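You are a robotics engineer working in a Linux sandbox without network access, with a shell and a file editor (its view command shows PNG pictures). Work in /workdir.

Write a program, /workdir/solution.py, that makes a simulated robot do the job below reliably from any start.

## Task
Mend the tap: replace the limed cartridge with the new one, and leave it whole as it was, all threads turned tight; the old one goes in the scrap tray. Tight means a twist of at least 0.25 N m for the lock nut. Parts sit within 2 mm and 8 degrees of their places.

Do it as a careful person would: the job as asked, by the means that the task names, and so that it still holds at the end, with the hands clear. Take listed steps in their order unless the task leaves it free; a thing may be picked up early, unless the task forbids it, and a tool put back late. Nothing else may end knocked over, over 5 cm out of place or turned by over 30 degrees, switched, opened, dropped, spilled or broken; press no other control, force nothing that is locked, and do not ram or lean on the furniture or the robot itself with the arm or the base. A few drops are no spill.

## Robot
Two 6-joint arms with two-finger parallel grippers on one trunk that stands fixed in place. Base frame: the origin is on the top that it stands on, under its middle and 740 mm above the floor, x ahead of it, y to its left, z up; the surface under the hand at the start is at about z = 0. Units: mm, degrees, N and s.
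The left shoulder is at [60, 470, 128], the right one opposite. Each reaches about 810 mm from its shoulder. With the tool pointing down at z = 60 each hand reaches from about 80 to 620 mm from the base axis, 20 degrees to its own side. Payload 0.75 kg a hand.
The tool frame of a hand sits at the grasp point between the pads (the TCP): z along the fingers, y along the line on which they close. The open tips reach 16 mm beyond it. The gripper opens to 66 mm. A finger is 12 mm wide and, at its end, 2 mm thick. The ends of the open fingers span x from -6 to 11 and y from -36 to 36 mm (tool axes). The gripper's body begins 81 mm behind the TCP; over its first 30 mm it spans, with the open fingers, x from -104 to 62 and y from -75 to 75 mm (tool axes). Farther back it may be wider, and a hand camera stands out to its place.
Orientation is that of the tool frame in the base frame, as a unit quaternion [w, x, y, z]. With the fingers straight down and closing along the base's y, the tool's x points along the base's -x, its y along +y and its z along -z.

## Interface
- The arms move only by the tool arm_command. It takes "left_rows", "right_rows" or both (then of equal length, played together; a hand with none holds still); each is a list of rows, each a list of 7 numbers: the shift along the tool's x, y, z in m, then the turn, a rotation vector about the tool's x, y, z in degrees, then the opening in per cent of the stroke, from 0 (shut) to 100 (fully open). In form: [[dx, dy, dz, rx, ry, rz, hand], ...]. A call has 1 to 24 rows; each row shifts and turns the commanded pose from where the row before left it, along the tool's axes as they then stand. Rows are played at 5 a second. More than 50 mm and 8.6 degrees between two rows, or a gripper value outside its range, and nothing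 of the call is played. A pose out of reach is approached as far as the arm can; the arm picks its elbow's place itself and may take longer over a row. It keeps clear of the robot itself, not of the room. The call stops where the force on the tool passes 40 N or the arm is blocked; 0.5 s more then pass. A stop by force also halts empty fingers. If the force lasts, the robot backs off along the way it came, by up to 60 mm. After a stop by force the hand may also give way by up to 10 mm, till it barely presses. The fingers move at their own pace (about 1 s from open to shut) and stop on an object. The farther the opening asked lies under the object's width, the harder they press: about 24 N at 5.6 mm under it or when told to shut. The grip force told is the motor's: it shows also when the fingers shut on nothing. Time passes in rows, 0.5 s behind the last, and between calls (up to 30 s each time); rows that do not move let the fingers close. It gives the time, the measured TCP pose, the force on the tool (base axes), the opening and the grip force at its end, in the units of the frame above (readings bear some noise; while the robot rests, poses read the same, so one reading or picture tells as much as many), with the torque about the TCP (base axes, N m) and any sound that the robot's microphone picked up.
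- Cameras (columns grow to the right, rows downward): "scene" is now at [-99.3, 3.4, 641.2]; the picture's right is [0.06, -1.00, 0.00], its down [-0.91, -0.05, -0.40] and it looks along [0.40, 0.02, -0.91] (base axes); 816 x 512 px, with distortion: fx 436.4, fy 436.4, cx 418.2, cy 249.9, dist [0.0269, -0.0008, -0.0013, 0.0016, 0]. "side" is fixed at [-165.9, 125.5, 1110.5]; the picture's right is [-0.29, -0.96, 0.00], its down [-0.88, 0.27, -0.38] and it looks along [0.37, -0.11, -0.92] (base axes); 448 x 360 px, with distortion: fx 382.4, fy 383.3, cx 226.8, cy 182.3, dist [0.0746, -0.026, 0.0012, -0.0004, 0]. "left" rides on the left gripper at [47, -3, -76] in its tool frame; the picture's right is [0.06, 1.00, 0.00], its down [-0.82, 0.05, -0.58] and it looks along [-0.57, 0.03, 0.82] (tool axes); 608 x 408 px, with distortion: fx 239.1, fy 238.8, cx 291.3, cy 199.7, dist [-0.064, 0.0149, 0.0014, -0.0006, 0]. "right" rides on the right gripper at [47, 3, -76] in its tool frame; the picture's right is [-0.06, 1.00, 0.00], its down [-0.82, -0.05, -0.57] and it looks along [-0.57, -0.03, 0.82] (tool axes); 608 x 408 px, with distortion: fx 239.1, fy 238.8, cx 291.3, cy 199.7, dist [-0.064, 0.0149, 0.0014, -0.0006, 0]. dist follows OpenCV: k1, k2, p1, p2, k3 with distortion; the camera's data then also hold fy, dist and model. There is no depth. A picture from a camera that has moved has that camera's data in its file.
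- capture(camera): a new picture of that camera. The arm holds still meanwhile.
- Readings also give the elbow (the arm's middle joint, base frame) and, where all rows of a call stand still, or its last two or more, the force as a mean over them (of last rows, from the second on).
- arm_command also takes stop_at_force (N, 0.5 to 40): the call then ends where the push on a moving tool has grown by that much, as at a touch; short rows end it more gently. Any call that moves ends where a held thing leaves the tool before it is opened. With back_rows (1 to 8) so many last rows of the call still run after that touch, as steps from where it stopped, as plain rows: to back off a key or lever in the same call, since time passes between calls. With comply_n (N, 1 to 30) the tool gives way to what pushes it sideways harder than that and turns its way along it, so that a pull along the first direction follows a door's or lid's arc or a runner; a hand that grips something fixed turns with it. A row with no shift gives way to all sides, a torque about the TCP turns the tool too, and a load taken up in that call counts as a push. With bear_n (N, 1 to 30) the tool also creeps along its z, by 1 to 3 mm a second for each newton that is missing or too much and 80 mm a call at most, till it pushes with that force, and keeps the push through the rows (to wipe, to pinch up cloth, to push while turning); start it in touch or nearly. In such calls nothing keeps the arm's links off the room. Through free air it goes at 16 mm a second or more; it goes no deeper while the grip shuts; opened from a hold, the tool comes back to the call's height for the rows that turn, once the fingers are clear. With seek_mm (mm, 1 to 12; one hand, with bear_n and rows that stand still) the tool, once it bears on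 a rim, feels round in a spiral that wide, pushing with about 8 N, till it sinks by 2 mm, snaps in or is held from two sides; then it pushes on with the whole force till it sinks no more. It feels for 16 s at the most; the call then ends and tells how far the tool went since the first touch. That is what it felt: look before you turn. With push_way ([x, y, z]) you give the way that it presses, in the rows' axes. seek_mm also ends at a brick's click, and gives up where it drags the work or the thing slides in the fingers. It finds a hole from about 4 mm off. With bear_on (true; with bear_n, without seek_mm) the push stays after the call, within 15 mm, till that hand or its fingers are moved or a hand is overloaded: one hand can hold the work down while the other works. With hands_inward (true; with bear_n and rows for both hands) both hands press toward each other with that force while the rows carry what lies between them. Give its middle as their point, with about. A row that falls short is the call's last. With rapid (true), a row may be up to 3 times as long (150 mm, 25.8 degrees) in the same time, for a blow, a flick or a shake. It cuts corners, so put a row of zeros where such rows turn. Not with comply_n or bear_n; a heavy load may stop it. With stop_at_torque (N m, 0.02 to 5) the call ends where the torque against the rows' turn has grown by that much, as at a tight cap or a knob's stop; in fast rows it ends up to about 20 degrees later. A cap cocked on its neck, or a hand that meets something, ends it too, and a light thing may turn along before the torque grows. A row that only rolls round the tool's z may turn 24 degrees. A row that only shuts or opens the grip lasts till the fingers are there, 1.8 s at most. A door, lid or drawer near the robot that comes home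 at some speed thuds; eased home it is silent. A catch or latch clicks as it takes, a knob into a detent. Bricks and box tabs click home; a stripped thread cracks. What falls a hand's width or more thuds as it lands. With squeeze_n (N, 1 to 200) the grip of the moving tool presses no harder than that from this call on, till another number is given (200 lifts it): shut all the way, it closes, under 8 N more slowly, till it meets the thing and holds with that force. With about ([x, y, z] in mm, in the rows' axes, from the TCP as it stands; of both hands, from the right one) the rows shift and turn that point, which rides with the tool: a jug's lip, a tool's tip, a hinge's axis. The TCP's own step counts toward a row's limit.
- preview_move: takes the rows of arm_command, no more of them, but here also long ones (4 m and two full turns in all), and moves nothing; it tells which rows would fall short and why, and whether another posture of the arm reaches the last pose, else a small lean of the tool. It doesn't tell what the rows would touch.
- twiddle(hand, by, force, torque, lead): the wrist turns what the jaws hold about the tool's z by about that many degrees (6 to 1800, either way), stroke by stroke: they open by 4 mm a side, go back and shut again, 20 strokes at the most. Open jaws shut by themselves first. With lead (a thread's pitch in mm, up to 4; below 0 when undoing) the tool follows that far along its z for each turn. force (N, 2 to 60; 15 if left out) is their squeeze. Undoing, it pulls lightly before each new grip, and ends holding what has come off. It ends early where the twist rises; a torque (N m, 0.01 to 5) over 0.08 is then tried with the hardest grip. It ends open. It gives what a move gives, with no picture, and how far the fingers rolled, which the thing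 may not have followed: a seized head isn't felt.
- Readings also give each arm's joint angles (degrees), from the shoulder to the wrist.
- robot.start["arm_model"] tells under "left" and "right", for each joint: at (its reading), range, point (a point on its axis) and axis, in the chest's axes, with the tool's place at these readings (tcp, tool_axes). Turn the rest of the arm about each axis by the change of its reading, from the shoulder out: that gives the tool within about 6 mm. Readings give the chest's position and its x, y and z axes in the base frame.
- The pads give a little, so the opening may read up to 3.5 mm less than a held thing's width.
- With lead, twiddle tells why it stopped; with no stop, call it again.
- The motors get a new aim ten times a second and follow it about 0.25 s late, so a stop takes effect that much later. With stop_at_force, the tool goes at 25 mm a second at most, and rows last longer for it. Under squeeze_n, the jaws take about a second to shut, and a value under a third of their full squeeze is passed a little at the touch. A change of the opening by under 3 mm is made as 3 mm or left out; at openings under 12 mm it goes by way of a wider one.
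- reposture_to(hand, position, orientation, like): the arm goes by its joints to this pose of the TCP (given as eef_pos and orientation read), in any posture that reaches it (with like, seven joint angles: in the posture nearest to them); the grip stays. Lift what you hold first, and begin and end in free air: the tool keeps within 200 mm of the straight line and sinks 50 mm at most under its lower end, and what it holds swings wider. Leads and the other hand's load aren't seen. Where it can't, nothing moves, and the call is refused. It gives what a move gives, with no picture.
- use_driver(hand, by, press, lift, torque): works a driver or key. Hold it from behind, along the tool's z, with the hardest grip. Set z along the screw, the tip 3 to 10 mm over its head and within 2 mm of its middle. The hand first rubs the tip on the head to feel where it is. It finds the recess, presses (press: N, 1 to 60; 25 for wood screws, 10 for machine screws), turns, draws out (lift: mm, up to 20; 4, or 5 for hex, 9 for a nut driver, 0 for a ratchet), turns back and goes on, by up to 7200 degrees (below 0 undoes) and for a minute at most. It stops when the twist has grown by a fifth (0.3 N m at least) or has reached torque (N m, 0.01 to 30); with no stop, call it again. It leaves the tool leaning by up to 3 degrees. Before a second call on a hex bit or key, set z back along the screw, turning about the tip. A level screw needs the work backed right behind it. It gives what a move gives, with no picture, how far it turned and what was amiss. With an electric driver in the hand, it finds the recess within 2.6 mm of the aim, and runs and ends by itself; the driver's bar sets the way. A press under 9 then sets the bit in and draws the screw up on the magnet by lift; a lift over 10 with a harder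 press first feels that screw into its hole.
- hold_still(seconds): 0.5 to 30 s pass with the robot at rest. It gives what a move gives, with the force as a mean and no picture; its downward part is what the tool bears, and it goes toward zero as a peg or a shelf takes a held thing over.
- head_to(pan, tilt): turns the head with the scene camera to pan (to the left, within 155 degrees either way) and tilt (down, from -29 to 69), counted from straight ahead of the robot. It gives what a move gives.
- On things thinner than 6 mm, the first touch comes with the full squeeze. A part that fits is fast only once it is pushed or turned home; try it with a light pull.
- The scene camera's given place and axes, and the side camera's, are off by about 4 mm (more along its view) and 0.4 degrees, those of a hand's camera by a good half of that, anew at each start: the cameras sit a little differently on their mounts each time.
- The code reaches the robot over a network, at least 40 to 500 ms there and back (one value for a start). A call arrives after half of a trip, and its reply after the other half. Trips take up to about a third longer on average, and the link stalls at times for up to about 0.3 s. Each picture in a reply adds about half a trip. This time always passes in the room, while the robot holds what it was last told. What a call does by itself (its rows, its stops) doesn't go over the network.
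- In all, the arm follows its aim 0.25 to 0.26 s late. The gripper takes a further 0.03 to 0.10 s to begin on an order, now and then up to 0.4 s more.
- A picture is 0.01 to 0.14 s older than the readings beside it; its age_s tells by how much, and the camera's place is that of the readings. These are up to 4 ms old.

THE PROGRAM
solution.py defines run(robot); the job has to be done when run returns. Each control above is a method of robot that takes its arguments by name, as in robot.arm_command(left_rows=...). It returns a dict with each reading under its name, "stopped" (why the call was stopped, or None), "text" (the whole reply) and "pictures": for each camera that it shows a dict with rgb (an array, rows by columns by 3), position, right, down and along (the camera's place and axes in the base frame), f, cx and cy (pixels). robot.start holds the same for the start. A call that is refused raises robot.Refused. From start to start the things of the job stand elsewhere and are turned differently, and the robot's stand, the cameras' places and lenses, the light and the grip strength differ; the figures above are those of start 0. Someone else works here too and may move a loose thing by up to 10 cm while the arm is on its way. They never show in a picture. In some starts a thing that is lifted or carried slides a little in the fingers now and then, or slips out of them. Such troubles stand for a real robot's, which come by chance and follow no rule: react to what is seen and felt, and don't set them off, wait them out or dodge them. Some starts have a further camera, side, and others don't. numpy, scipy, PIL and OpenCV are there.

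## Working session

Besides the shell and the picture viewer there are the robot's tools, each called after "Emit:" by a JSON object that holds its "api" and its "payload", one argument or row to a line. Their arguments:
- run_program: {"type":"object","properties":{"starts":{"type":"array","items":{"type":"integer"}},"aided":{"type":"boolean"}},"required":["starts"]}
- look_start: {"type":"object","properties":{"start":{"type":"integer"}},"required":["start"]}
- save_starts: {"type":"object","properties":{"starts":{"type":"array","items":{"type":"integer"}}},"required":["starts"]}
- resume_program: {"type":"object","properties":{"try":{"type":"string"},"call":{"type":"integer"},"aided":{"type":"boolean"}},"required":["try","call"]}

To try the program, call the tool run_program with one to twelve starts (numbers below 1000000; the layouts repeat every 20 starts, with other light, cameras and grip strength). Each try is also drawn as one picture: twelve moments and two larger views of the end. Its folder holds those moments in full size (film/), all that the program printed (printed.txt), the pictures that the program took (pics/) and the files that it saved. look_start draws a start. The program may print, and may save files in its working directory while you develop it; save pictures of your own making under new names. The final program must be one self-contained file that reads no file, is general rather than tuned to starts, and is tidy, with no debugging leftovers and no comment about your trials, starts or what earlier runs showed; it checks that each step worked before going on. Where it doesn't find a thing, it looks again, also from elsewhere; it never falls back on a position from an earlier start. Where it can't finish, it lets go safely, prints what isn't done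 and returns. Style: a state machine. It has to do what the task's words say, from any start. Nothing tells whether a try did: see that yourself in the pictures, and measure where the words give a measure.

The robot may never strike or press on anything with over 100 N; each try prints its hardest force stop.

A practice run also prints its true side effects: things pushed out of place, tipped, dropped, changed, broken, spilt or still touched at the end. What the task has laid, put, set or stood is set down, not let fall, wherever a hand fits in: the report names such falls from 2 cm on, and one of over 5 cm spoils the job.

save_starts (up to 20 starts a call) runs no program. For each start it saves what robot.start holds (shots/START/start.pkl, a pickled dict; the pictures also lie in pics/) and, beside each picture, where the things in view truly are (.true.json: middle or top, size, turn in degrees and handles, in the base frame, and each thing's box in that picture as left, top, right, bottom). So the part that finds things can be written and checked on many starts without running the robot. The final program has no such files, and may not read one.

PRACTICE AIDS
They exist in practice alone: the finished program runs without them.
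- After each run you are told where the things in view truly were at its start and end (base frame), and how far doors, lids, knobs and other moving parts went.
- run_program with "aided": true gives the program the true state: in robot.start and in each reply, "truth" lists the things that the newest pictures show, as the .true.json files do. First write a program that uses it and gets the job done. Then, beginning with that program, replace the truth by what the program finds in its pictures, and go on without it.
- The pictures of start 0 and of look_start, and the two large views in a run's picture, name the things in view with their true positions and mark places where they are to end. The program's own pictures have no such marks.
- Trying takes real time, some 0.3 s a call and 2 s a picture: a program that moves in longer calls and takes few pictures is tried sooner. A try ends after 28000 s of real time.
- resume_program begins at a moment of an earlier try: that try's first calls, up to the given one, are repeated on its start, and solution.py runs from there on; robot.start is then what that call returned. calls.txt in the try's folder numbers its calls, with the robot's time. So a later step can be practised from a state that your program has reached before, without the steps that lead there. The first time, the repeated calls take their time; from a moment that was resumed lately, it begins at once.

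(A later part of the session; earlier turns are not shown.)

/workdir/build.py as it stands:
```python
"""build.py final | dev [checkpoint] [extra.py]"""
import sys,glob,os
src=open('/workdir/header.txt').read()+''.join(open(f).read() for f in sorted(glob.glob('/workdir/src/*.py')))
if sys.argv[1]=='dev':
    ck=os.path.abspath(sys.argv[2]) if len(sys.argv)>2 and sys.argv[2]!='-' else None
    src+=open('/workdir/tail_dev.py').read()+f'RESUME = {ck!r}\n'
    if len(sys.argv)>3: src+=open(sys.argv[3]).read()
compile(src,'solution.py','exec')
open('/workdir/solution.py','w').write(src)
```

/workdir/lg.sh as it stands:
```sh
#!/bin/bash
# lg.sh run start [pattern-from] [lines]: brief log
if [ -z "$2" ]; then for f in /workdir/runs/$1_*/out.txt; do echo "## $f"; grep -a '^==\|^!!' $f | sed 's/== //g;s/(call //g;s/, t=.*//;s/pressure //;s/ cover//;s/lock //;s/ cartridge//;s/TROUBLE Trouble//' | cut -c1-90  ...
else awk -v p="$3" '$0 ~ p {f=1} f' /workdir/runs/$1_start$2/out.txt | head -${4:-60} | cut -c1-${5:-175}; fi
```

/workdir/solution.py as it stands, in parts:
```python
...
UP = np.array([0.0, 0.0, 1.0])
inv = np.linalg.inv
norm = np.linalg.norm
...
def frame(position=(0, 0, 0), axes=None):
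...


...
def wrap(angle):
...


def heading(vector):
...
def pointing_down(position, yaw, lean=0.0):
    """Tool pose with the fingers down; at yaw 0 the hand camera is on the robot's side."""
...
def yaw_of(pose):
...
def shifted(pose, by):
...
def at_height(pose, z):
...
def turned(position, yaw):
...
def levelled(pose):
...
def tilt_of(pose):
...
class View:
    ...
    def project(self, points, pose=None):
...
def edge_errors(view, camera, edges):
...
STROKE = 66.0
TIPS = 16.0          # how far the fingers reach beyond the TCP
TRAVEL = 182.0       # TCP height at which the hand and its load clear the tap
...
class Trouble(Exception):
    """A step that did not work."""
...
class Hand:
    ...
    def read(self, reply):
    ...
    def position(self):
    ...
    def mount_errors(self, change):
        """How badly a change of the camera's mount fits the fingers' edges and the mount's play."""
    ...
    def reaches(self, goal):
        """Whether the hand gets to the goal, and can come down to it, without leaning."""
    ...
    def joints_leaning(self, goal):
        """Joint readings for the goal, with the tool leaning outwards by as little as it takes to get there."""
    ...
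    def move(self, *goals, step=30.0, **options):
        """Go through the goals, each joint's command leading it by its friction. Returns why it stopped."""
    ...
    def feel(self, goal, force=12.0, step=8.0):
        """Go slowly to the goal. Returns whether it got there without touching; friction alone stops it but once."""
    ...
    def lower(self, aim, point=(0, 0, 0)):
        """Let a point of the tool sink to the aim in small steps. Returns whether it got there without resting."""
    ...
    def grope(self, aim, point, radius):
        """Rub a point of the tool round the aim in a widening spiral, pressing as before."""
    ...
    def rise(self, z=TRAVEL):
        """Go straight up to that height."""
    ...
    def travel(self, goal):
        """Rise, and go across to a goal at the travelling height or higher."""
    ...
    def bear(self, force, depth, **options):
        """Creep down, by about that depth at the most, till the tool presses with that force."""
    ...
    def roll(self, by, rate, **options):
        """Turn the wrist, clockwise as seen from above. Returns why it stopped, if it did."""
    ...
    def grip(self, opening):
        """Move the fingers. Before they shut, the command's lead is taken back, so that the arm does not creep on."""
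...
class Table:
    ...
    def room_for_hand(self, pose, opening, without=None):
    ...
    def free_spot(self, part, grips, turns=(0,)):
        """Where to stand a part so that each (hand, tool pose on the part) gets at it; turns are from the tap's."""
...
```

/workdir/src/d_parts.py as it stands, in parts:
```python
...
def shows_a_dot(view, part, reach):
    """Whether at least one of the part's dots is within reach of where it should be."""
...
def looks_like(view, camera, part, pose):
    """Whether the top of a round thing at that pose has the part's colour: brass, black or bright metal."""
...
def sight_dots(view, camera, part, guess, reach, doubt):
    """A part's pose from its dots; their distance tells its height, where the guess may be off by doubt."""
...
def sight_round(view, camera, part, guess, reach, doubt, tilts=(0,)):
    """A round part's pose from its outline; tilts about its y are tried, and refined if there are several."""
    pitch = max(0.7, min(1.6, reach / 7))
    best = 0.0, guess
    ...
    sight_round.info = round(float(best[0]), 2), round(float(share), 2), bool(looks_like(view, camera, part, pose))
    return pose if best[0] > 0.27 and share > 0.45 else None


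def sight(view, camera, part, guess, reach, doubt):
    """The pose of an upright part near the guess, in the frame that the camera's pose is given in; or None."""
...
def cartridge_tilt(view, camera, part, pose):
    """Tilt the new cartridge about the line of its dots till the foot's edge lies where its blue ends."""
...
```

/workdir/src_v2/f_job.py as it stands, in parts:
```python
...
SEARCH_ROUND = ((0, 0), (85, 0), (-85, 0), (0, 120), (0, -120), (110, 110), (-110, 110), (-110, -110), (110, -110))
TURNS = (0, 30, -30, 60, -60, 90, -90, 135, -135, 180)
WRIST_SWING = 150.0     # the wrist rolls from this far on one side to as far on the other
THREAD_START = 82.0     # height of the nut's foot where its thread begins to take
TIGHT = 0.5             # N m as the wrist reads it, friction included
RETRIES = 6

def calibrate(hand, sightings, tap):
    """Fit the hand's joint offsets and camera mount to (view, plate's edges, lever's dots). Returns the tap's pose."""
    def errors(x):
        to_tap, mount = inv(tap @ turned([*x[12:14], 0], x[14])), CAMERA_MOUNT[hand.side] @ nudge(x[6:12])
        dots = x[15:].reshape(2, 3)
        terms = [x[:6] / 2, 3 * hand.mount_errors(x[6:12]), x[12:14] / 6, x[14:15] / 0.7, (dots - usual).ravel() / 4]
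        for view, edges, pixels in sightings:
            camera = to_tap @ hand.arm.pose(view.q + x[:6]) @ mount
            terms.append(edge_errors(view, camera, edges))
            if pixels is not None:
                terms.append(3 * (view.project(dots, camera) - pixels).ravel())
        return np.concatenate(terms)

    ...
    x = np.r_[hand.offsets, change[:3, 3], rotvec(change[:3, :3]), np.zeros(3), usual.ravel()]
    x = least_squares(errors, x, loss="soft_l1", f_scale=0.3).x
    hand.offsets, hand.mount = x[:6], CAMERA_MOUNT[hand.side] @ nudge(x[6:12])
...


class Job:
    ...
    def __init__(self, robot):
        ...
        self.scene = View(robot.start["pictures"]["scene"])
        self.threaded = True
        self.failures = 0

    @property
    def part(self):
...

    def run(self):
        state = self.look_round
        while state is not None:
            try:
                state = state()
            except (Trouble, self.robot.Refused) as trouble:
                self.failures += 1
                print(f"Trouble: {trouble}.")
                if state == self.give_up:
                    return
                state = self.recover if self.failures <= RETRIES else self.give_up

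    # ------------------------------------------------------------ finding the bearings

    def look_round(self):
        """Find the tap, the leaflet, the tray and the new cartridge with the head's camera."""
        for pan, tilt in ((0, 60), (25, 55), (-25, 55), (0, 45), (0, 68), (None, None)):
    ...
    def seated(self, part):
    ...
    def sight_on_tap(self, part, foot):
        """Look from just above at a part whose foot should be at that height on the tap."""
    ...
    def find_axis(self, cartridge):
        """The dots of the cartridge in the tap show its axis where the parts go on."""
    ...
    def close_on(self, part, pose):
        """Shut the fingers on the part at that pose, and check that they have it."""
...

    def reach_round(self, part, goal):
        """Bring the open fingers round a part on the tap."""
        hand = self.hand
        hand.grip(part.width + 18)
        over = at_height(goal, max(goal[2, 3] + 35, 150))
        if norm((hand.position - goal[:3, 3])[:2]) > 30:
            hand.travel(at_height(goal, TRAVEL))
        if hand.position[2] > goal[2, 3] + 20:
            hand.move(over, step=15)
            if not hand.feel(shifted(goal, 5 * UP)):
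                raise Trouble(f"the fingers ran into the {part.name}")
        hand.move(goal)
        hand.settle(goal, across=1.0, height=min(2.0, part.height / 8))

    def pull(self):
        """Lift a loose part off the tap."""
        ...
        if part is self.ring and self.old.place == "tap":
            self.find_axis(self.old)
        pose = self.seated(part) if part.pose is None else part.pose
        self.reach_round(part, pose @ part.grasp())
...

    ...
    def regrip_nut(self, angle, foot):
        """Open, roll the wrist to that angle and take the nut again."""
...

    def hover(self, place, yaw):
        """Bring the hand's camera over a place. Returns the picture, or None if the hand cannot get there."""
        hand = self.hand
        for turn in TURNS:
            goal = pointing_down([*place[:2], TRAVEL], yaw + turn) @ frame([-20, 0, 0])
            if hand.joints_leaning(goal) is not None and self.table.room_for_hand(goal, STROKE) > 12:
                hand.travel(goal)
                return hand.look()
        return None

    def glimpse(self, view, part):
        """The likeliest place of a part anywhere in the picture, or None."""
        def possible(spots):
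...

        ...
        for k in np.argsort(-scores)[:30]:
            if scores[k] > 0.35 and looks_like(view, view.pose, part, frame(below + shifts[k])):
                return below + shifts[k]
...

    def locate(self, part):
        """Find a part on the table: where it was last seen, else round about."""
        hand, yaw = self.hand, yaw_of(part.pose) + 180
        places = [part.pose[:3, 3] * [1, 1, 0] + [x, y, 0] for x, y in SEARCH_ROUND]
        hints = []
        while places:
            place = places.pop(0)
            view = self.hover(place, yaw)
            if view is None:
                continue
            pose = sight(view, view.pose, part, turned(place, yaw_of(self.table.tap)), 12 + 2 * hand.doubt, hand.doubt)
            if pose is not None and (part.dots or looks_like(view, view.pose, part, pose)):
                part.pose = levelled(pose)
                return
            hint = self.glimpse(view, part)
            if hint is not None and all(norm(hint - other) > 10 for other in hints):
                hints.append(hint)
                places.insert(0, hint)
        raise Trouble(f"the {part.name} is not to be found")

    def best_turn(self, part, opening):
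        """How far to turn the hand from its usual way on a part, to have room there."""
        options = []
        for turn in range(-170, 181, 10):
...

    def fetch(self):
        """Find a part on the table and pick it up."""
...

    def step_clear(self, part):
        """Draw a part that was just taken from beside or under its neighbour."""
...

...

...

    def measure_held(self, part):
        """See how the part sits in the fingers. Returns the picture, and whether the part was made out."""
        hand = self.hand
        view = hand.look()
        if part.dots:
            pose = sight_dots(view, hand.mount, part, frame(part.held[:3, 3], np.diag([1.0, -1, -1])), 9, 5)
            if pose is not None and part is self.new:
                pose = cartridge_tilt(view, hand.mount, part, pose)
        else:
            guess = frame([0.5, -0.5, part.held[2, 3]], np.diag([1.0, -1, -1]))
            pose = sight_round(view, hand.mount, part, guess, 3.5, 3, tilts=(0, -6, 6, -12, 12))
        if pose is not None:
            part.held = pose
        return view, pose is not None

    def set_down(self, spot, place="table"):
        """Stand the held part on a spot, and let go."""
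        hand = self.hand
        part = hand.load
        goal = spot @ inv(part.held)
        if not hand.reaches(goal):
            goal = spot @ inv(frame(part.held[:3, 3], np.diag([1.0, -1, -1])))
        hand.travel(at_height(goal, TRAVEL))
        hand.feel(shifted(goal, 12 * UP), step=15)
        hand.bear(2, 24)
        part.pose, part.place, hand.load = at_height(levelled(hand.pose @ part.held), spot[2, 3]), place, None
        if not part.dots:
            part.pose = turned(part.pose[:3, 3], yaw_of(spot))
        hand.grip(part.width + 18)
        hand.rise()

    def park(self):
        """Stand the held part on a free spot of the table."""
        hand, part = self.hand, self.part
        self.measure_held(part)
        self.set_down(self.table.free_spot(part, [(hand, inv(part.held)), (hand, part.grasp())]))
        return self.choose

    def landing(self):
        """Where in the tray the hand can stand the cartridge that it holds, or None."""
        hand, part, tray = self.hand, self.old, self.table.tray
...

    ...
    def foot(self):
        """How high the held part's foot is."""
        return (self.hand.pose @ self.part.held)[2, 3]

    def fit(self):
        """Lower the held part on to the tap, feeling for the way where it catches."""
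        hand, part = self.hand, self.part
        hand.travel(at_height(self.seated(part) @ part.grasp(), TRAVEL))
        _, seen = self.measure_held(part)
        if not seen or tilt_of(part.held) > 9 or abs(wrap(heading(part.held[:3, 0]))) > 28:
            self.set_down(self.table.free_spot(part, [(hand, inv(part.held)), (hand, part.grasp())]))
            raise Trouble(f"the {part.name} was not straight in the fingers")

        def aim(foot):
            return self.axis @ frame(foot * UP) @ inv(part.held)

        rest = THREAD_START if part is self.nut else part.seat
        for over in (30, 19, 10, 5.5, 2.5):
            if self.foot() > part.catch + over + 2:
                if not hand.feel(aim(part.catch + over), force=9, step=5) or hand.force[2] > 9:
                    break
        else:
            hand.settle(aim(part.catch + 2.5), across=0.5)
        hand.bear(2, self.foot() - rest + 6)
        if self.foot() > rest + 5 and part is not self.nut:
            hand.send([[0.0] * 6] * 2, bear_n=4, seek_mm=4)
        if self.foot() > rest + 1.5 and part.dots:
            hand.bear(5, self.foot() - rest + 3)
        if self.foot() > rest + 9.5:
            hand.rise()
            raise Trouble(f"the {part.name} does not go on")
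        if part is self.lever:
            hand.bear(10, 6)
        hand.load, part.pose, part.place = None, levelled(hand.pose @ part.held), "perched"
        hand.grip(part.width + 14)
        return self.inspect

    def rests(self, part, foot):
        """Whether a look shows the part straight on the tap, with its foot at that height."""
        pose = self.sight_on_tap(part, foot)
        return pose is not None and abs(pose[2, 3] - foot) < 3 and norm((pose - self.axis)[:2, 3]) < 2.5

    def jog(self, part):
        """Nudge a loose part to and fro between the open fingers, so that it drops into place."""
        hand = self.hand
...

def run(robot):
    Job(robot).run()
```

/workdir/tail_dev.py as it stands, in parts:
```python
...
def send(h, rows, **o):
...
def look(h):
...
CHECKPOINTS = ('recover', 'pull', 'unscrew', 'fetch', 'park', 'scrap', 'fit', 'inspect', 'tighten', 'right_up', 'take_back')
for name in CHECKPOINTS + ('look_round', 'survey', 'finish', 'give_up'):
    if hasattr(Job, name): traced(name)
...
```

```bash
cd /workdir && sed -i 's/best\[0\] > 0.27 and share/best[0] > 0.24 and share/' src/d_parts.py && python3 - <<'E'
s=open('src/f_job.py').read()
def cut(a,b,new):
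    global s
    i=s.index(a); j=s.index(b,i); s=s[:i]+new+s[j:]
s=s.replace('''TIGHT = 0.5             # N m as the wrist reads it, friction included
''','''THREAD_LENGTH = 700.0   # the nut turns by more than this before it is tight
TIGHT = 0.42            # N m beyond the wrist's friction
TIGHT_AT_LEAST = 0.32   # accepted where the fingers slip on the nut before that
''')
s=s.replace('''        terms = [x[:6] / 2, 3 * hand.mount_errors(x[6:12]), x[12:14] / 6, x[14:15] / 0.7, (dots - usual).ravel() / 4]
        for view, edges, pixels in sightings:
            camera = to_tap @ hand.arm.pose(view.q + x[:6]) @ mount
            terms.append(edge_errors(view, camera, edges))
            if pixels is not None:
                terms.append(3 * (view.project(dots, camera) - pixels).ravel())
''','''        terms = [x[:6] / 2, 2 * hand.mount_errors(x[6:12]), x[12:14] / 6, x[14:15] / 0.7, (dots - usual).ravel() / 4]
        for view, edges, pixels in sightings:
            camera = to_tap @ hand.arm.pose(view.q + x[:6]) @ mount
            terms.append(softened(edge_errors(view, camera, edges)))
            if pixels is not None:
                terms.append(softened(3 * (view.project(dots, camera) - pixels).ravel()))
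''')
s=s.replace('''    def errors(x):
        to_tap''','''    def softened(pixels):
        return pixels / (1 + np.abs(pixels) / 0.6) ** 0.5

    def errors(x):
        to_tap''')
s=s.replace('''x = least_squares(errors, x, loss="soft_l1", f_scale=0.3).x''','''x = least_squares(errors, x).x''')
s=s.replace('''        self.threaded = True
        self.failures = 0
''','''        self.threaded = True
        self.wound = 0.0      # how far the nut has been screwed on
        self.failures = 0
''',1)
cut('    def reach_round(self','    def pull(self','''    def reach_round(self, part, goal):
        """Bring the open fingers round a part on the tap."""
        hand = self.hand
        hand.grip(part.width + 18)
        if norm((hand.position - goal[:3, 3])[:2]) > 30:
            hand.travel(at_height(goal, TRAVEL))
        if hand.position[2] > goal[2, 3] + 20:
            hand.move(at_height(goal, max(goal[2, 3] + 35, 150)), step=15)
            clear = hand.feel(shifted(goal, 6 * UP))
        else:
            clear = not hand.move(goal)
        if not (clear and hand.lower(goal[:3, 3])):
            raise Trouble(f"the fingers ran into the {part.name}")

''')
s=s.replace('''        self.find_axis(self.old)
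        for stroke in range(5):''','''        self.find_axis(self.new if self.new.place == "tap" else self.old)
        for stroke in range(5):''')
cut('    def hover(self','    def glimpse(self','''    def hover(self, place, yaw):
        """Bring the hand's camera over a place. Returns the picture, or None if the hand cannot get there."""
        hand = self.hand
        for turn in TURNS:
            goal = pointing_down([*place[:2], TRAVEL], yaw + turn) @ frame([-26, 0, 0])
            q = hand.joints_leaning(goal)
            if q is not None and abs(q[5]) < ROLL_LIMIT and self.table.room_for_hand(goal, STROKE) > 12:
                hand.travel(goal)
                return hand.look()
        return None

''')
s=s.replace("if scores[k] > 0.35 and looks_like","if scores[k] > 0.2 and looks_like")
cut('    def locate(self','    def best_turn(self','''    def locate(self, part):
        """Find a part on the table: where it was last seen, else round about, and from several sides."""
        hand, yaw = self.hand, yaw_of(part.pose) + 180
        places = [(part.pose[:3, 3] * [1, 1, 0] + [x, y, 0], yaw) for x, y in SEARCH_ROUND]
        hints = []
        while places:
            place, yaw = places.pop(0)
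            view = self.hover(place, yaw)
            if view is None:
                continue
            pose = sight(view, view.pose, part, turned(place, yaw_of(self.table.tap)), 14 + 2 * hand.doubt, hand.doubt)
            if pose is not None and (part.dots or looks_like(view, view.pose, part, pose)):
                part.pose = levelled(pose)
                return
            hint = self.glimpse(view, part)
            if hint is not None:
                looks = sum(norm(hint - other) < 25 for other in hints)
                hints.append(hint)
                if looks < 3:
                    places.insert(0, (hint, yaw_of(hand.pose) + (75 if looks else 0)))
        raise Trouble(f"the {part.name} is not to be found")

''')
cut('    def fetch(self','    def step_clear(self','''    def look_again(self, part, reach):
        """From close above, see that a part is still where it was, and better its pose."""
        view = self.hand.look()
        pose = sight(view, view.pose, part, part.pose, reach, 2 + self.hand.doubt)
        if pose is not None and abs(wrap(yaw_of(pose) - yaw_of(part.pose))) < 25:
            part.pose = levelled(pose)
        elif pose is not None or not (part.dots and shows_a_dot(view, part, 2 + self.hand.doubt)):
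            raise Trouble(f"the {part.name} has been moved")

    def fetch(self):
        """Find a part on the table and pick it up."""
        hand, part = self.hand, self.part
        hand.grip(STROKE)
        self.locate(part)
        opening = min(STROKE, part.width + 18)
        grasp = part.grasp(self.best_turn(part, opening))

        def come_down(lift):
            if not hand.feel(shifted(part.pose @ grasp, lift * UP), step=min(lift, 15)):
                raise Trouble(f"something is in the way to the {part.name}")

        hand.travel(at_height(part.pose @ grasp, TRAVEL))
        come_down(max(part.height + TIPS + 22 - part.grip, 45))
        self.look_again(part, 8 + hand.doubt)
        hand.grip(opening)
        come_down(part.height + TIPS + 4 - part.grip)
        self.look_again(part, 3 + hand.doubt / 2)
        come_down(7)
        goal = (part.pose @ grasp)[:3, 3]
        hand.lower(goal - 12 * UP * (part.height < TIPS))
        if hand.position[2] > goal[2] + 2 + hand.doubt:
            raise Trouble(f"the fingers ran into the {part.name}")
        self.close_on(part, part.pose)
        hand.load, part.place = part, "hand"
        self.step_clear(part)
        hand.rise()
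        return self.choose

''')
cut('    def measure_held(self','    def landing(self','''    def measure_held(self, part):
        """See how the part sits in the fingers. Returns whether it was made out."""
        hand = self.hand
        view = hand.look()
        guess = frame(part.held[:3, 3], np.diag([1.0, -1, -1]))
        if part.dots:
            pose = sight_dots(view, hand.mount, part, guess, 10, 5)
            if pose is not None and part is self.new:
                pose = cartridge_tilt(view, hand.mount, part, pose)
        else:
            pose = sight_round(view, hand.mount, part, guess, 5, 4, tilts=(0, -6, 6, -12, 12))
        if pose is not None:
            part.held = pose
        return pose is not None

    def set_down(self, spot, place="table"):
        """Stand the held part on a spot, and let go."""
        hand = self.hand
        part = hand.load
        goal = spot @ inv(part.held)
        if not hand.reaches(goal):
            goal = spot @ inv(frame(part.held[:3, 3], np.diag([1.0, -1, -1])))
        hand.travel(at_height(goal, TRAVEL))
        if hand.feel(shifted(goal, (7 + hand.doubt) * UP), step=12):
            hand.lower(spot[:3, 3] - 30 * UP, part.held[:3, 3])
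        if self.foot() > spot[2, 3] + 4 + 1.5 * hand.doubt:
            self.table.litter.append(spot[:3, 3])
            raise Trouble(f"something lies where the {part.name} was to stand")
        part.pose, part.place, hand.load = at_height(levelled(hand.pose @ part.held), spot[2, 3]), place, None
        if not part.dots:
            part.pose = turned(part.pose[:3, 3], yaw_of(spot))
        hand.grip(part.width + 18)
        hand.rise()

    def park(self):
        """Stand the held part on a free spot of the table, turned as it is in the tap."""
        hand, part = self.hand, self.part
        self.measure_held(part)
        self.set_down(self.table.free_spot(part, [(hand, inv(part.held)), (hand, part.grasp())]))
        return self.choose

''')
cut('    def fit(self','def run(robot)','''    def fit(self):
        """Lower the held part on to the tap, feeling for the way where it catches."""
        hand, part = self.hand, self.part
        hand.travel(at_height(self.seated(part) @ part.grasp(), TRAVEL))
        if not self.measure_held(part) or tilt_of(part.held) > 9 or abs(wrap(heading(part.held[:3, 0]))) > 28:
            self.count(f"the {part.name} has to be taken anew")
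            return self.park
        rest = THREAD_START if part is self.nut else part.seat
        point, axis = part.held[:3, 3], self.axis[:3, 3]
        for over in (30, 18, 9):
            if self.foot() > part.catch + over + 2:
                if not hand.feel(self.axis @ frame((part.catch + over) * UP) @ inv(part.held), force=9, step=5):
                    break
        hand.lower(axis + (part.catch + 2) * UP, point)
        for attempt in range(7):
            twist = 12 if part is self.nut else min(1.5 * attempt, 3 if part is self.lever else 8)
            hand.grope(axis, point, 2 + 0.5 * attempt, twist)
            if self.foot() < part.catch - 2.5:
                hand.lower(axis + (rest - 2) * UP, point)
            if self.foot() < rest + (4.5 if part is self.nut else 2.5):
                break
        else:
            hand.rise()
            raise Trouble(f"the {part.name} does not go on")
        if part.dots:
            hand.bear(10 if part is self.lever else 5, 6)
        hand.load, part.pose, part.place = None, self.axis @ frame(max(rest, self.foot()) * UP), "loose on the tap"
        hand.grip(part.width + 16)
        if part is self.nut:
            self.wound = 0.0
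            return self.tighten
        return self.inspect

    def inspect(self):
        """The dots show whether the cartridge or the lever is down in its place and turned as it should be."""
        part = self.part
        if part is self.new and not self.find_axis(part):
            raise Trouble("the new cartridge is not in its place")
        if part is self.lever:
            pose = self.sight_on_tap(part, part.seat)
            if pose is None or pose[2, 3] > part.seat + 3 or abs(wrap(yaw_of(pose) - yaw_of(self.axis))) > 7:
                raise Trouble("the lever is not in its place")
        part.place, part.pose = "tap", None
        return self.choose

    def twist(self, by):
        """Roll the wrist a little, and read the twist that then stands."""
        self.hand.send([[0, 0, 0, 0, 0, by]] + [[0] * 6] * 3)
        return self.hand.moment[2]

    def tighten(self):
        """Screw the lock nut down in strokes of the wrist, till the twist shows that it is tight."""
        hand, nut = self.hand, self.nut
        start = WRIST_SWING * np.sign(hand.arm.axes[5, 2])
        self.threaded, idle = True, []
        for stroke in range(8):
            self.regrip_nut(start, max(THREAD_START - self.wound / 270, nut.seat))
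            stopped = hand.roll(2 * WRIST_SWING - 36, 12, bear_n=2, stop_at_torque=0.25)
            self.wound += abs(hand.q[5] - start)
            if not stopped:
                idle.append(self.twist(3))
                continue
            friction, twists = np.clip(np.median(idle or [0.1]), 0.0, 0.25), [0.0]
            while len(twists) < 13 and twists[-1] < TIGHT:
                twists.append(self.twist(3) - friction)
            if twists[-1] < TIGHT and np.median(twists[-5:]) < TIGHT_AT_LEAST:
                continue
            self.twist(-2)
            hand.grip(nut.width + 18)
            if self.wound < THREAD_LENGTH:
                break
            nut.place, nut.pose = "tap", None
            return self.choose
        raise Trouble("the lock nut does not screw home")


''')
cut('    def run(self):','    # ------------------------------------------------------------ finding','''    def run(self):
        state = self.look_round
        while state is not None:
            try:
                state = state()
            except (Trouble, self.robot.Refused) as trouble:
                self.count(trouble)
                state = None if state == self.give_up else self.recover
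            if self.failures > RETRIES and state == self.recover:
                state = self.give_up

    def count(self, setback):
        self.failures += 1
        print(f"Setback: {setback}.")

''')
s=s.replace('''            self.count(f"the {part.name} has to be taken anew")
            return self.park
''','''            self.park()
            raise Trouble(f"the {part.name} has to be taken anew")
''')
cut('    def run(self):','    # ------------------------------------------------------------ finding','''    def run(self):
        state = self.look_round
        while state is not None:
            try:
                state = state()
            except (Trouble, self.robot.Refused) as trouble:
                self.failures += 1
                print(f"Setback: {trouble}.")
                if state == self.give_up:
                    return
                state = self.recover if self.failures <= RETRIES else self.give_up

''')
s=s.replace('''        return (self.hand.pose @ self.part.held)[2, 3]''','''        return (self.hand.pose @ self.part.held)[2, 3]''')
open('src/f_job.py','w').write(s)
E
sed -i "s/CHECKPOINTS = .*/CHECKPOINTS = ('recover', 'pull', 'unscrew', 'fetch', 'scrap', 'fit', 'tighten', 'right_up')/; s/for name in CHECKPOINTS + ('look_round'/for name in CHECKPOINTS + ('park', 'inspect', 'look_round'/" tail_dev.py
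python3 build.py dev && grep -n "settle\|rests(\|jog(" solution.py; python3 -c "import pyflakes" 2>&1
```

```text
Traceback (most recent call last):
  File "<string>", line 1, in <module>
    import pyflakes
ModuleNotFoundError: No module named 'pyflakes'
```

Emit:
{"api": "run_program", "payload": {
  "starts": [0,9,12,2,5,7],
  "aided": true
}}

```text
start 0: the program ran to its end; ended at 983 s after 617 calls; force stops 0; side effects: none; picture: runs/042_start0/film.png
truly, at the start (base frame, mm): cartridge middle [274.0, 257.0, 40.0], turned 58.0 degrees; dome cover middle [238.0, 170.0, 95.0], turned -90.0 degrees; tap lever middle [204.0, 170.0, 132.0], turned -90.0 degrees; scrap tray top [226.0, -127.0, 4.0], turned -107.0 degrees; toilet roll middle [418.0, -450.0, 49.0], turned -11.0 degrees; leaflet middle [485.0, 219.0, 133.0], turned -103.0 degrees
truly, at the end (base frame, mm): cartridge middle [238.0, 170.0, 93.0], turned -93.0 degrees; dome cover middle [239.0, 170.0, 95.0], turned -90.0 degrees; tap lever middle [204.0, 172.0, 132.0], turned -93.0 degrees; limed cartridge middle [228.0, -125.0, 44.0], turned -96.0 degrees; scrap tray top [226.0, -127.0, 4.0], turned -107.0 degrees; toilet roll middle [418.0, -450.0, 49.0], turned -11.0 degrees; leaflet middle [485.0, 219.0, 133.0], turned -103.0 degrees
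The lever is on the table.
The dome cover is on the table.
The lock nut is on the table.
The pressure ring is on the table.
Setback: the fingers missed the limed cartridge.
The limed cartridge is in the tray.
Setback: the new cartridge is not to be found.
Setback: the new cartridge is not to be found.
Setback: the new cartridge has been moved.
Setback: the new cartridge does not go on.
Setback: the new cartridge has to be taken anew.
The new cartridge is on the tap.
The pressure ring is on the tap.
The lock nut is on the tap.
The dome cover is on the tap.
The lever is on the tap.
The tap is mended.

start 9: the program ran to its end; ended at 721 s after 388 calls; force stops 0; side effects: none; picture: runs/042_start9/film.png
truly, at the start (base frame, mm): cartridge middle [340.0, 116.0, 40.0], turned 75.0 degrees; dome cover middle [238.0, 170.0, 95.0], turned -90.0 degrees; tap lever middle [204.0, 170.0, 132.0], turned -90.0 degrees; scrap tray top [231.0, -19.0, 4.0], turned -109.0 degrees; toilet roll middle [418.0, -450.0, 49.0], turned -11.0 degrees; leaflet middle [529.0, 116.0, 133.0], turned -87.0 degrees
truly, at the end (base frame, mm): cartridge middle [238.0, 170.0, 93.0], turned -92.0 degrees; dome cover middle [238.0, 171.0, 95.0], turned -89.0 degrees; tap lever middle [204.0, 171.0, 132.0], turned -92.0 degrees; limed cartridge middle [238.0, -19.0, 44.0], turned -90.0 degrees; scrap tray top [231.0, -19.0, 4.0], turned -109.0 degrees; toilet roll middle [418.0, -450.0, 49.0], turned -11.0 degrees
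Setback: the lever slipped out of the fingers.
The lever is on the table.
The dome cover is on the table.
The lock nut is on the table.
The pressure ring is on the table.
The limed cartridge is in the tray.
The new cartridge is on the tap.
The pressure ring is on the tap.
The lock nut is on the tap.
The dome cover is on the tap.
The lever is on the tap.
The tap is mended.

start 12: the program ran to its end; ended at 699 s after 417 calls; force stops 0; side effects: none; picture: runs/042_start12/film.png
truly, at the start (base frame, mm): cartridge middle [82.0, 215.0, 40.0], turned 89.0 degrees; dome cover middle [238.0, 120.0, 95.0], turned -90.0 degrees; tap lever middle [204.0, 120.0, 132.0], turned -90.0 degrees; scrap tray top [168.0, -110.0, 4.0], turned -97.0 degrees; toilet roll middle [418.0, -500.0, 49.0], turned -11.0 degrees; leaflet middle [507.0, 131.0, 133.0], turned -102.0 degrees; airer arm middle [498.0, -220.0, 6.0], turned 6.0 degrees
truly, at the end (base frame, mm): cartridge middle [238.0, 120.0, 93.0], turned -93.0 degrees; dome cover middle [238.0, 121.0, 95.0], turned -90.0 degrees; tap lever middle [204.0, 120.0, 133.0], turned -91.0 degrees; limed cartridge middle [167.0, -115.0, 44.0], turned -61.0 degrees; scrap tray top [168.0, -110.0, 4.0], turned -97.0 degrees; toilet roll middle [418.0, -500.0, 49.0], turned -11.0 degrees; airer arm middle [498.0, -220.0, 6.0], turned 6.0 degrees; leaflet middle [507.0, 131.0, 133.0], turned -102.0 degrees
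The lever is on the table.
The dome cover is on the table.
The lock nut is on the table.
The pressure ring is on the table.
The limed cartridge is in the tray.
The new cartridge is on the tap.
The pressure ring is on the tap.
The lock nut is on the tap.
The dome cover is on the tap.
The lever is on the tap.
The tap is mended.

start 2: the program ran to its end; ended at 999 s after 494 calls; force stops 0; side effects: none; picture: runs/042_start2/film.png
truly, at the start (base frame, mm): cartridge middle [270.0, 116.0, 40.0], turned -53.0 degrees; dome cover middle [388.0, 70.0, 95.0], turned -90.0 degrees; tap lever middle [354.0, 70.0, 132.0], turned -90.0 degrees; scrap tray top [255.0, -80.0, 4.0], turned -121.0 degrees; scrap tray middle [255.0, -80.0, 15.0], turned -121.0 degrees; leaflet middle [635.0, 14.0, 133.0], turned -91.0 degrees
truly, at the end (base frame, mm): cartridge middle [388.0, 70.0, 93.0], turned -93.0 degrees; dome cover middle [388.0, 70.0, 95.0], turned -90.0 degrees; tap lever middle [354.0, 71.0, 132.0], turned -93.0 degrees; limed cartridge middle [257.0, -81.0, 44.0], turned -89.0 degrees; scrap tray top [255.0, -80.0, 4.0], turned -121.0 degrees; toilet roll middle [568.0, -550.0, 49.0], turned -11.0 degrees
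The lever is on the table.
The dome cover is on the table.
The lock nut is on the table.
The pressure ring is on the table.
The limed cartridge is in the tray.
Setback: the new cartridge does not go on.
The new cartridge is on the tap.
The pressure ring is on the tap.
The lock nut is on the tap.
The dome cover is on the tap.
The lever is on the tap.
The tap is mended.

start 5: the program ran to its end; ended at 740 s after 407 calls; force stops 0; side effects: none; picture: runs/042_start5/film.png
truly, at the start (base frame, mm): cartridge middle [145.0, 218.0, 40.0], turned 123.0 degrees; dome cover middle [238.0, 170.0, 95.0], turned -90.0 degrees; tap lever middle [204.0, 170.0, 132.0], turned -90.0 degrees; scrap tray top [151.0, -110.0, 4.0], turned -93.0 degrees; toilet roll middle [418.0, -450.0, 49.0], turned -11.0 degrees; leaflet middle [468.0, 186.0, 133.0], turned -97.0 degrees
truly, at the end (base frame, mm): cartridge middle [238.0, 170.0, 93.0], turned -90.0 degrees; pressure ring middle [3.0, 92.0, 5.0], turned -89.0 degrees; dome cover middle [192.0, 37.0, 19.0], turned -90.0 degrees; tap lever middle [280.0, 302.0, 17.0], turned -90.0 degrees; lock nut middle [275.0, 50.0, 15.0], turned -36.0 degrees; limed cartridge middle [154.0, -113.0, 44.0], turned -60.0 degrees; scrap tray top [151.0, -110.0, 4.0], turned -93.0 degrees; toilet roll middle [418.0, -450.0, 49.0], turned -11.0 degrees; leaflet middle [468.0, 186.0, 133.0], turned -97.0 degrees
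The lever is on the table.
The dome cover is on the table.
The lock nut is on the table.
The pressure ring is on the table.
Setback: something is in the way to the limed cartridge.
The limed cartridge is in the tray.
Setback: the new cartridge has to be taken anew.
The new cartridge is on the tap.
Setback: the pressure ring has been moved.
Setback: the pressure ring is not to be found.
Setback: the pressure ring is not to be found.
Setback: the pressure ring is not to be found.
Setback: the pressure ring is not to be found.
Setback: the pressure ring is not to be found.
Setback: the pressure ring is not to be found.
Not done: pressure ring to the tap, lock nut to the tap, dome cover to the tap, lever to the tap.

start 7: the program ran to its end; ended at 877 s after 497 calls; force stops 0; side effects: none; picture: runs/042_start7/film.png
truly, at the start (base frame, mm): cartridge middle [195.0, 272.0, 40.0], turned -146.0 degrees; dome cover middle [288.0, 120.0, 95.0], turned -90.0 degrees; tap lever middle [254.0, 120.0, 132.0], turned -90.0 degrees; scrap tray top [219.0, -97.0, 4.0], turned -109.0 degrees; toilet roll middle [468.0, -500.0, 49.0], turned -11.0 degrees; leaflet middle [523.0, 124.0, 133.0], turned -98.0 degrees
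truly, at the end (base frame, mm): cartridge middle [288.0, 120.0, 93.0], turned -89.0 degrees; dome cover middle [288.0, 119.0, 95.0], turned -90.0 degrees; tap lever middle [254.0, 119.0, 132.0], turned -90.0 degrees; limed cartridge middle [217.0, -96.0, 44.0], turned -93.0 degrees; scrap tray top [219.0, -97.0, 4.0], turned -109.0 degrees; toilet roll middle [468.0, -500.0, 49.0], turned -11.0 degrees; airer arm middle [548.0, -220.0, 6.0], turned 6.0 degrees
The lever is on the table.
The dome cover is on the table.
The lock nut is on the table.
The pressure ring is on the table.
The limed cartridge is in the tray.
Setback: the new cartridge does not go on.
Setback: the new cartridge does not go on.
The new cartridge is on the tap.
The pressure ring is on the tap.
The lock nut is on the tap.
The dome cover is on the tap.
The lever is on the tap.
The tap is mended.
```

```bash
cd /workdir; ./lg.sh 042 9 '== pull lever' 34 135 | sed 's/  */ /g'; echo; ./lg.sh 042 5 '== fetch pressure' 30 135 | sed 's/  */ /g'
```

```text
== pull lever (call 16, t=23)
 [17] l1 opening=61 [2.4 -0. 184.8][-0.1 -0.2] y-179.6 F=[ 0 -1 1] Mz=0.05 w=61.0 
 [18] l1 [-1.6 -0.5 171.6][0.1 -0.] y179.9 F=[1 0 3] Mz=-0.04 w=61.0 
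 [19] l4 sforce=12 [-1.4 0.2 142.9][-0.3 0.3] y-179.4 F=[ 0 -2 3] Mz=-0.08 w=61.0 
 [20] l2 [-1.2 0.1 140.9][-0.1 0.1] y-179.4 F=[-1 -2 2] Mz=-0.04 w=61.0 
 [21] l2 [-1.2 -0. 138.][-0.1 0.1] y-179.4 F=[ 1 -1 2] Mz=-0.02 w=61.0 
 [22] l2 [-1.3 0.5 135.7][-0.1 0.2] y-179.3 F=[ 0 -1 2] Mz=-0.03 w=61.0 
 [23] l1 opening=0 [-0.9 -0.1 134.8][-0.1 -0.1] y-179.4 F=[ 2 -3 1] Mz=0.02 w=42.9 
 [24] l6 sforce=16 [-2.7 1.7 155.7][-0.2 0.6] y-179.5 F=[ 0 0 -5] Mz=0.03 w=42.9 
 [25] l4 [-3. 0.8 177.7][-0.6 1.] y-179.5 F=[ 0 1 -4] Mz=0.01 w=42.9 
== park lever (call 25, t=37)
 [26] LOOK tap lever=[-34.2 4.3 175. ]/-90.0
 sight_dots lever: [-1.7 0.2 19.6][0. 0.] y-179.6
 [27] l7 [88.2 144.4 184.8][-0.2 -0.4] y-179.5 F=[ 5 -3 0] Mz=0.01 w=42.9 
 [28] l13 sforce=12 [87.3 141.1 42.6][0.3 -0.2] y-179.3 F=[ 2 -1 1] Mz=0.02 w=0.0 STOP row 13 (left hand): the held thing left the too
!! TROUBLE Trouble the lever slipped out of the fingers
== recover lever (call 28, t=47)
 [29] l1 opening=14 [86.5 141.2 42.8][0.1 -0.3] y-179.4 F=[-3 0 -1] Mz=0.04 w=14.1 
 [30] l15 [86.6 140.8 182.4][0.1 -0.4] y-179.3 F=[-1 0 -3] Mz=-0.02 w=14.1 
== pull dome cover (call 30, t=53)
 [31] l1 opening=71 [87.2 140.5 183.6][0.2 -0.4] y-179.2 F=[ 0 0 -2] Mz=0.03 w=65.5 
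 [32] l7 [-1.3 0.4 181.][0.3 0.8] y-179.6 F=[-2 5 -2] Mz=-0.06 w=65.5 
 [33] l3 [-0.3 0.9 150.7][0.4 0.1] y-179.4 F=[ 0 -1 2] Mz=0.05 w=65.5 
 [34] l5 sforce=12 [-0.1 0.5 113.7][0. 0.] y-179.9 F=[ 0 -1 1] Mz=-0.01 w=65.5 
 [35] l2 [-1.9 -0.2 110.1][-0.4 -0.3] y180.0 F=[ 0 -1 3] Mz=0.03 w=65.5 
 [36] l2 [-1.1 -1.2 108.3][-0.3 -0.4] y180.0 F=[0 0 2] Mz=0.05 w=65.5 
 [37] l2 [-1.1 -1.4 107.6][-0.3 -0.5] y-180.0 F=[ 0 -2 2] Mz=0.02 w=65.5 
 [38] l1 opening=0 [-1.4 -0.9 107.3][-0.4 -0.4] y-179.9 F=[-1 1 0] Mz=0.03 w=53.0 
 [39] l8 sforce=16 [-2.1 -0.9 144.7][-0.6 -0.3] y179.9 F=[-1 0 -4] Mz=0.05 w=53.0 
 [40] l5 [-2.6 -0.2 180.4][-0.7 -0.2] y-180.0 F=[ 0 0 -3] Mz=-0.01 w=53.0 
== park dome cover (call 40, t=71)
 [41] LOOK dome cover=[ 0.8 3.3 169. ]/-90.0
 sight_round dome cover: [1.1 0.1 31.][-0.6 0.1] y180.0 (0.49, 0.82, True)
 [42] l10 [145.2 203.7 180.1][-1. -1.2] y-179.6 F=[-4 1 -3] Mz=0.04 w=53.0 

== fetch pressure ring (call 298, t=544)
 [299] l1 opening=66 [1.6 -0.6 161.7][0.1 -0.4] y-179.6 F=[-3 4 -2] Mz=0.04 w=65.7 
 [300] l3 [1.8 -1.5 181.5][0.2 -0.7] y-179.6 F=[ 0 0 -2] Mz=0.02 w=65.7 
 [301] l8 [-189.5 -24. 183.2][0.7 -0.2] y-179.7 F=[ 1 3 -2] Mz=-0.08 w=65.7 
 [302] LOOK pressure ring=[-162.6 -24.5 5. ]/-89.0
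 sight_round pressure ring: [-165.8 -23.6 1.3][-0. 0.1] y0.5 (0.47, 0.76, True)
 [303] l2 [-166.4 -23.4 180.7][0.3 0.6] y-179.0 F=[-2 2 -1] Mz=0.05 w=65.7 
 [304] l8 sforce=12 [-167.7 -25.6 65.5][-0.2 0.2] y-179.8 F=[1 0 2] Mz=-0.03 w=65.7 
 [305] LOOK pressure ring=[-162.6 -24.5 5. ]/-89.0
 sight_round pressure ring: [-165.8 -23.6 -0.6][-0.1 0.] y0.5 (0.58, 0.85, True)
 [306] l1 opening=52 [-168. -25.5 64.3][-0.3 -0.] y-179.7 F=[0 0 2] Mz=0.04 w=51.7 
 [307] l4 sforce=12 [-169.6 -20.8 26.1][-0. 0.3] y-179.7 F=[ 0 -1 2] Mz=-0.05 w=51.7 
 [308] LOOK pressure ring=[-231.6 -79.5 5. ]/-89.0
 sight_round pressure ring: None (0.11, 0.34, False)
!! TROUBLE Trouble the pressure ring has been moved
== recover pressure ring (call 308, t=561)
 [309] l1 opening=65.7 [-170.2 -20.8 25.2][0.1 0.4] y-179.7 F=[ 1 -1 1] Mz=-0.05 w=65.7 
 [310] l17 [-171.5 -21.8 180.5][-0. 0.7] y-179.7 F=[ 0 0 -3] Mz=0.04 w=65.7 
== fetch pressure ring (call 310, t=567)
 [311] l1 opening=66 [-171.5 -21.9 181.][-0. 0.6] y-179.7 F=[ 0 0 -3] Mz=0.08 w=65.7 
 [312] l2 [-193.2 -22.4 182.4][0.3 0.1] y-179.8 F=[ 1 0 -2] Mz=-0.08 w=65.7 
 [313] LOOK pressure ring=[-231.6 -79.5 5. ]/-89.0
 sight_round pressure ring: None (0.12, 0.37, False)
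 [314] l4 [-108. -25.7 184.1][-0.1 -0.3] y-179.4 F=[-1 6 -2] Mz=0.07 w=65.7 
 [315] LOOK pressure ring=[-231.6 -79.5 5. ]/-89.0
 sight_round pressure ring: None (0.21, 0.42, False)
 [316] l7 [-274.5 -21.6 180.9][0.6 -0.3] y-179.6 F=[ 1 5 -2] Mz=0.0 w=65.7 
 [317] LOOK pressure ring=[-231.6 -79.5 5. ]/-89.0
 sight_round pressure ring: None (0.14, 0.43, False)
 [318] l6 [-193.8 93.4 183.1][-0.1 -0.5] y-179.5 F=[ 0 -4 2] Mz=0.05 w=65.7 
```

```bash
cd /workdir && python3 -c "
import cv2,numpy as np
d='runs/042_start5/'
ims=[cv2.imread(d+f'snap_{n}.png') for n in (313,317)]
import glob
f=sorted(glob.glob(d+'film/*'));print(f)
s=cv2.imread(f[-1]);print(s.shape)
s=cv2.resize(s,(1216,int(s.shape[0]*1216/s.shape[1])))
cv2.imwrite('v/m.png',np.vstack([np.hstack(ims),s[:620]]))"
```

```text
['runs/042_start5/film/00_0s.png', 'runs/042_start5/film/01_26s.png', 'runs/042_start5/film/02_69s.png', 'runs/042_start5/film/03_97s.png', 'runs/042_start5/film/04_127s.png', 'runs/042_start5/film/05_160s.png', 'runs/042_start5/film/06_240s.png', 'runs/042_start5/film/07_307s.png', 'runs/042_start5/film/08_380s.png', 'runs/042_start5/film/09_472s.png', 'runs/042_start5/film/10_657s.png', 'runs/042_start5/film/11_740s.png']
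(400, 640, 3)
```

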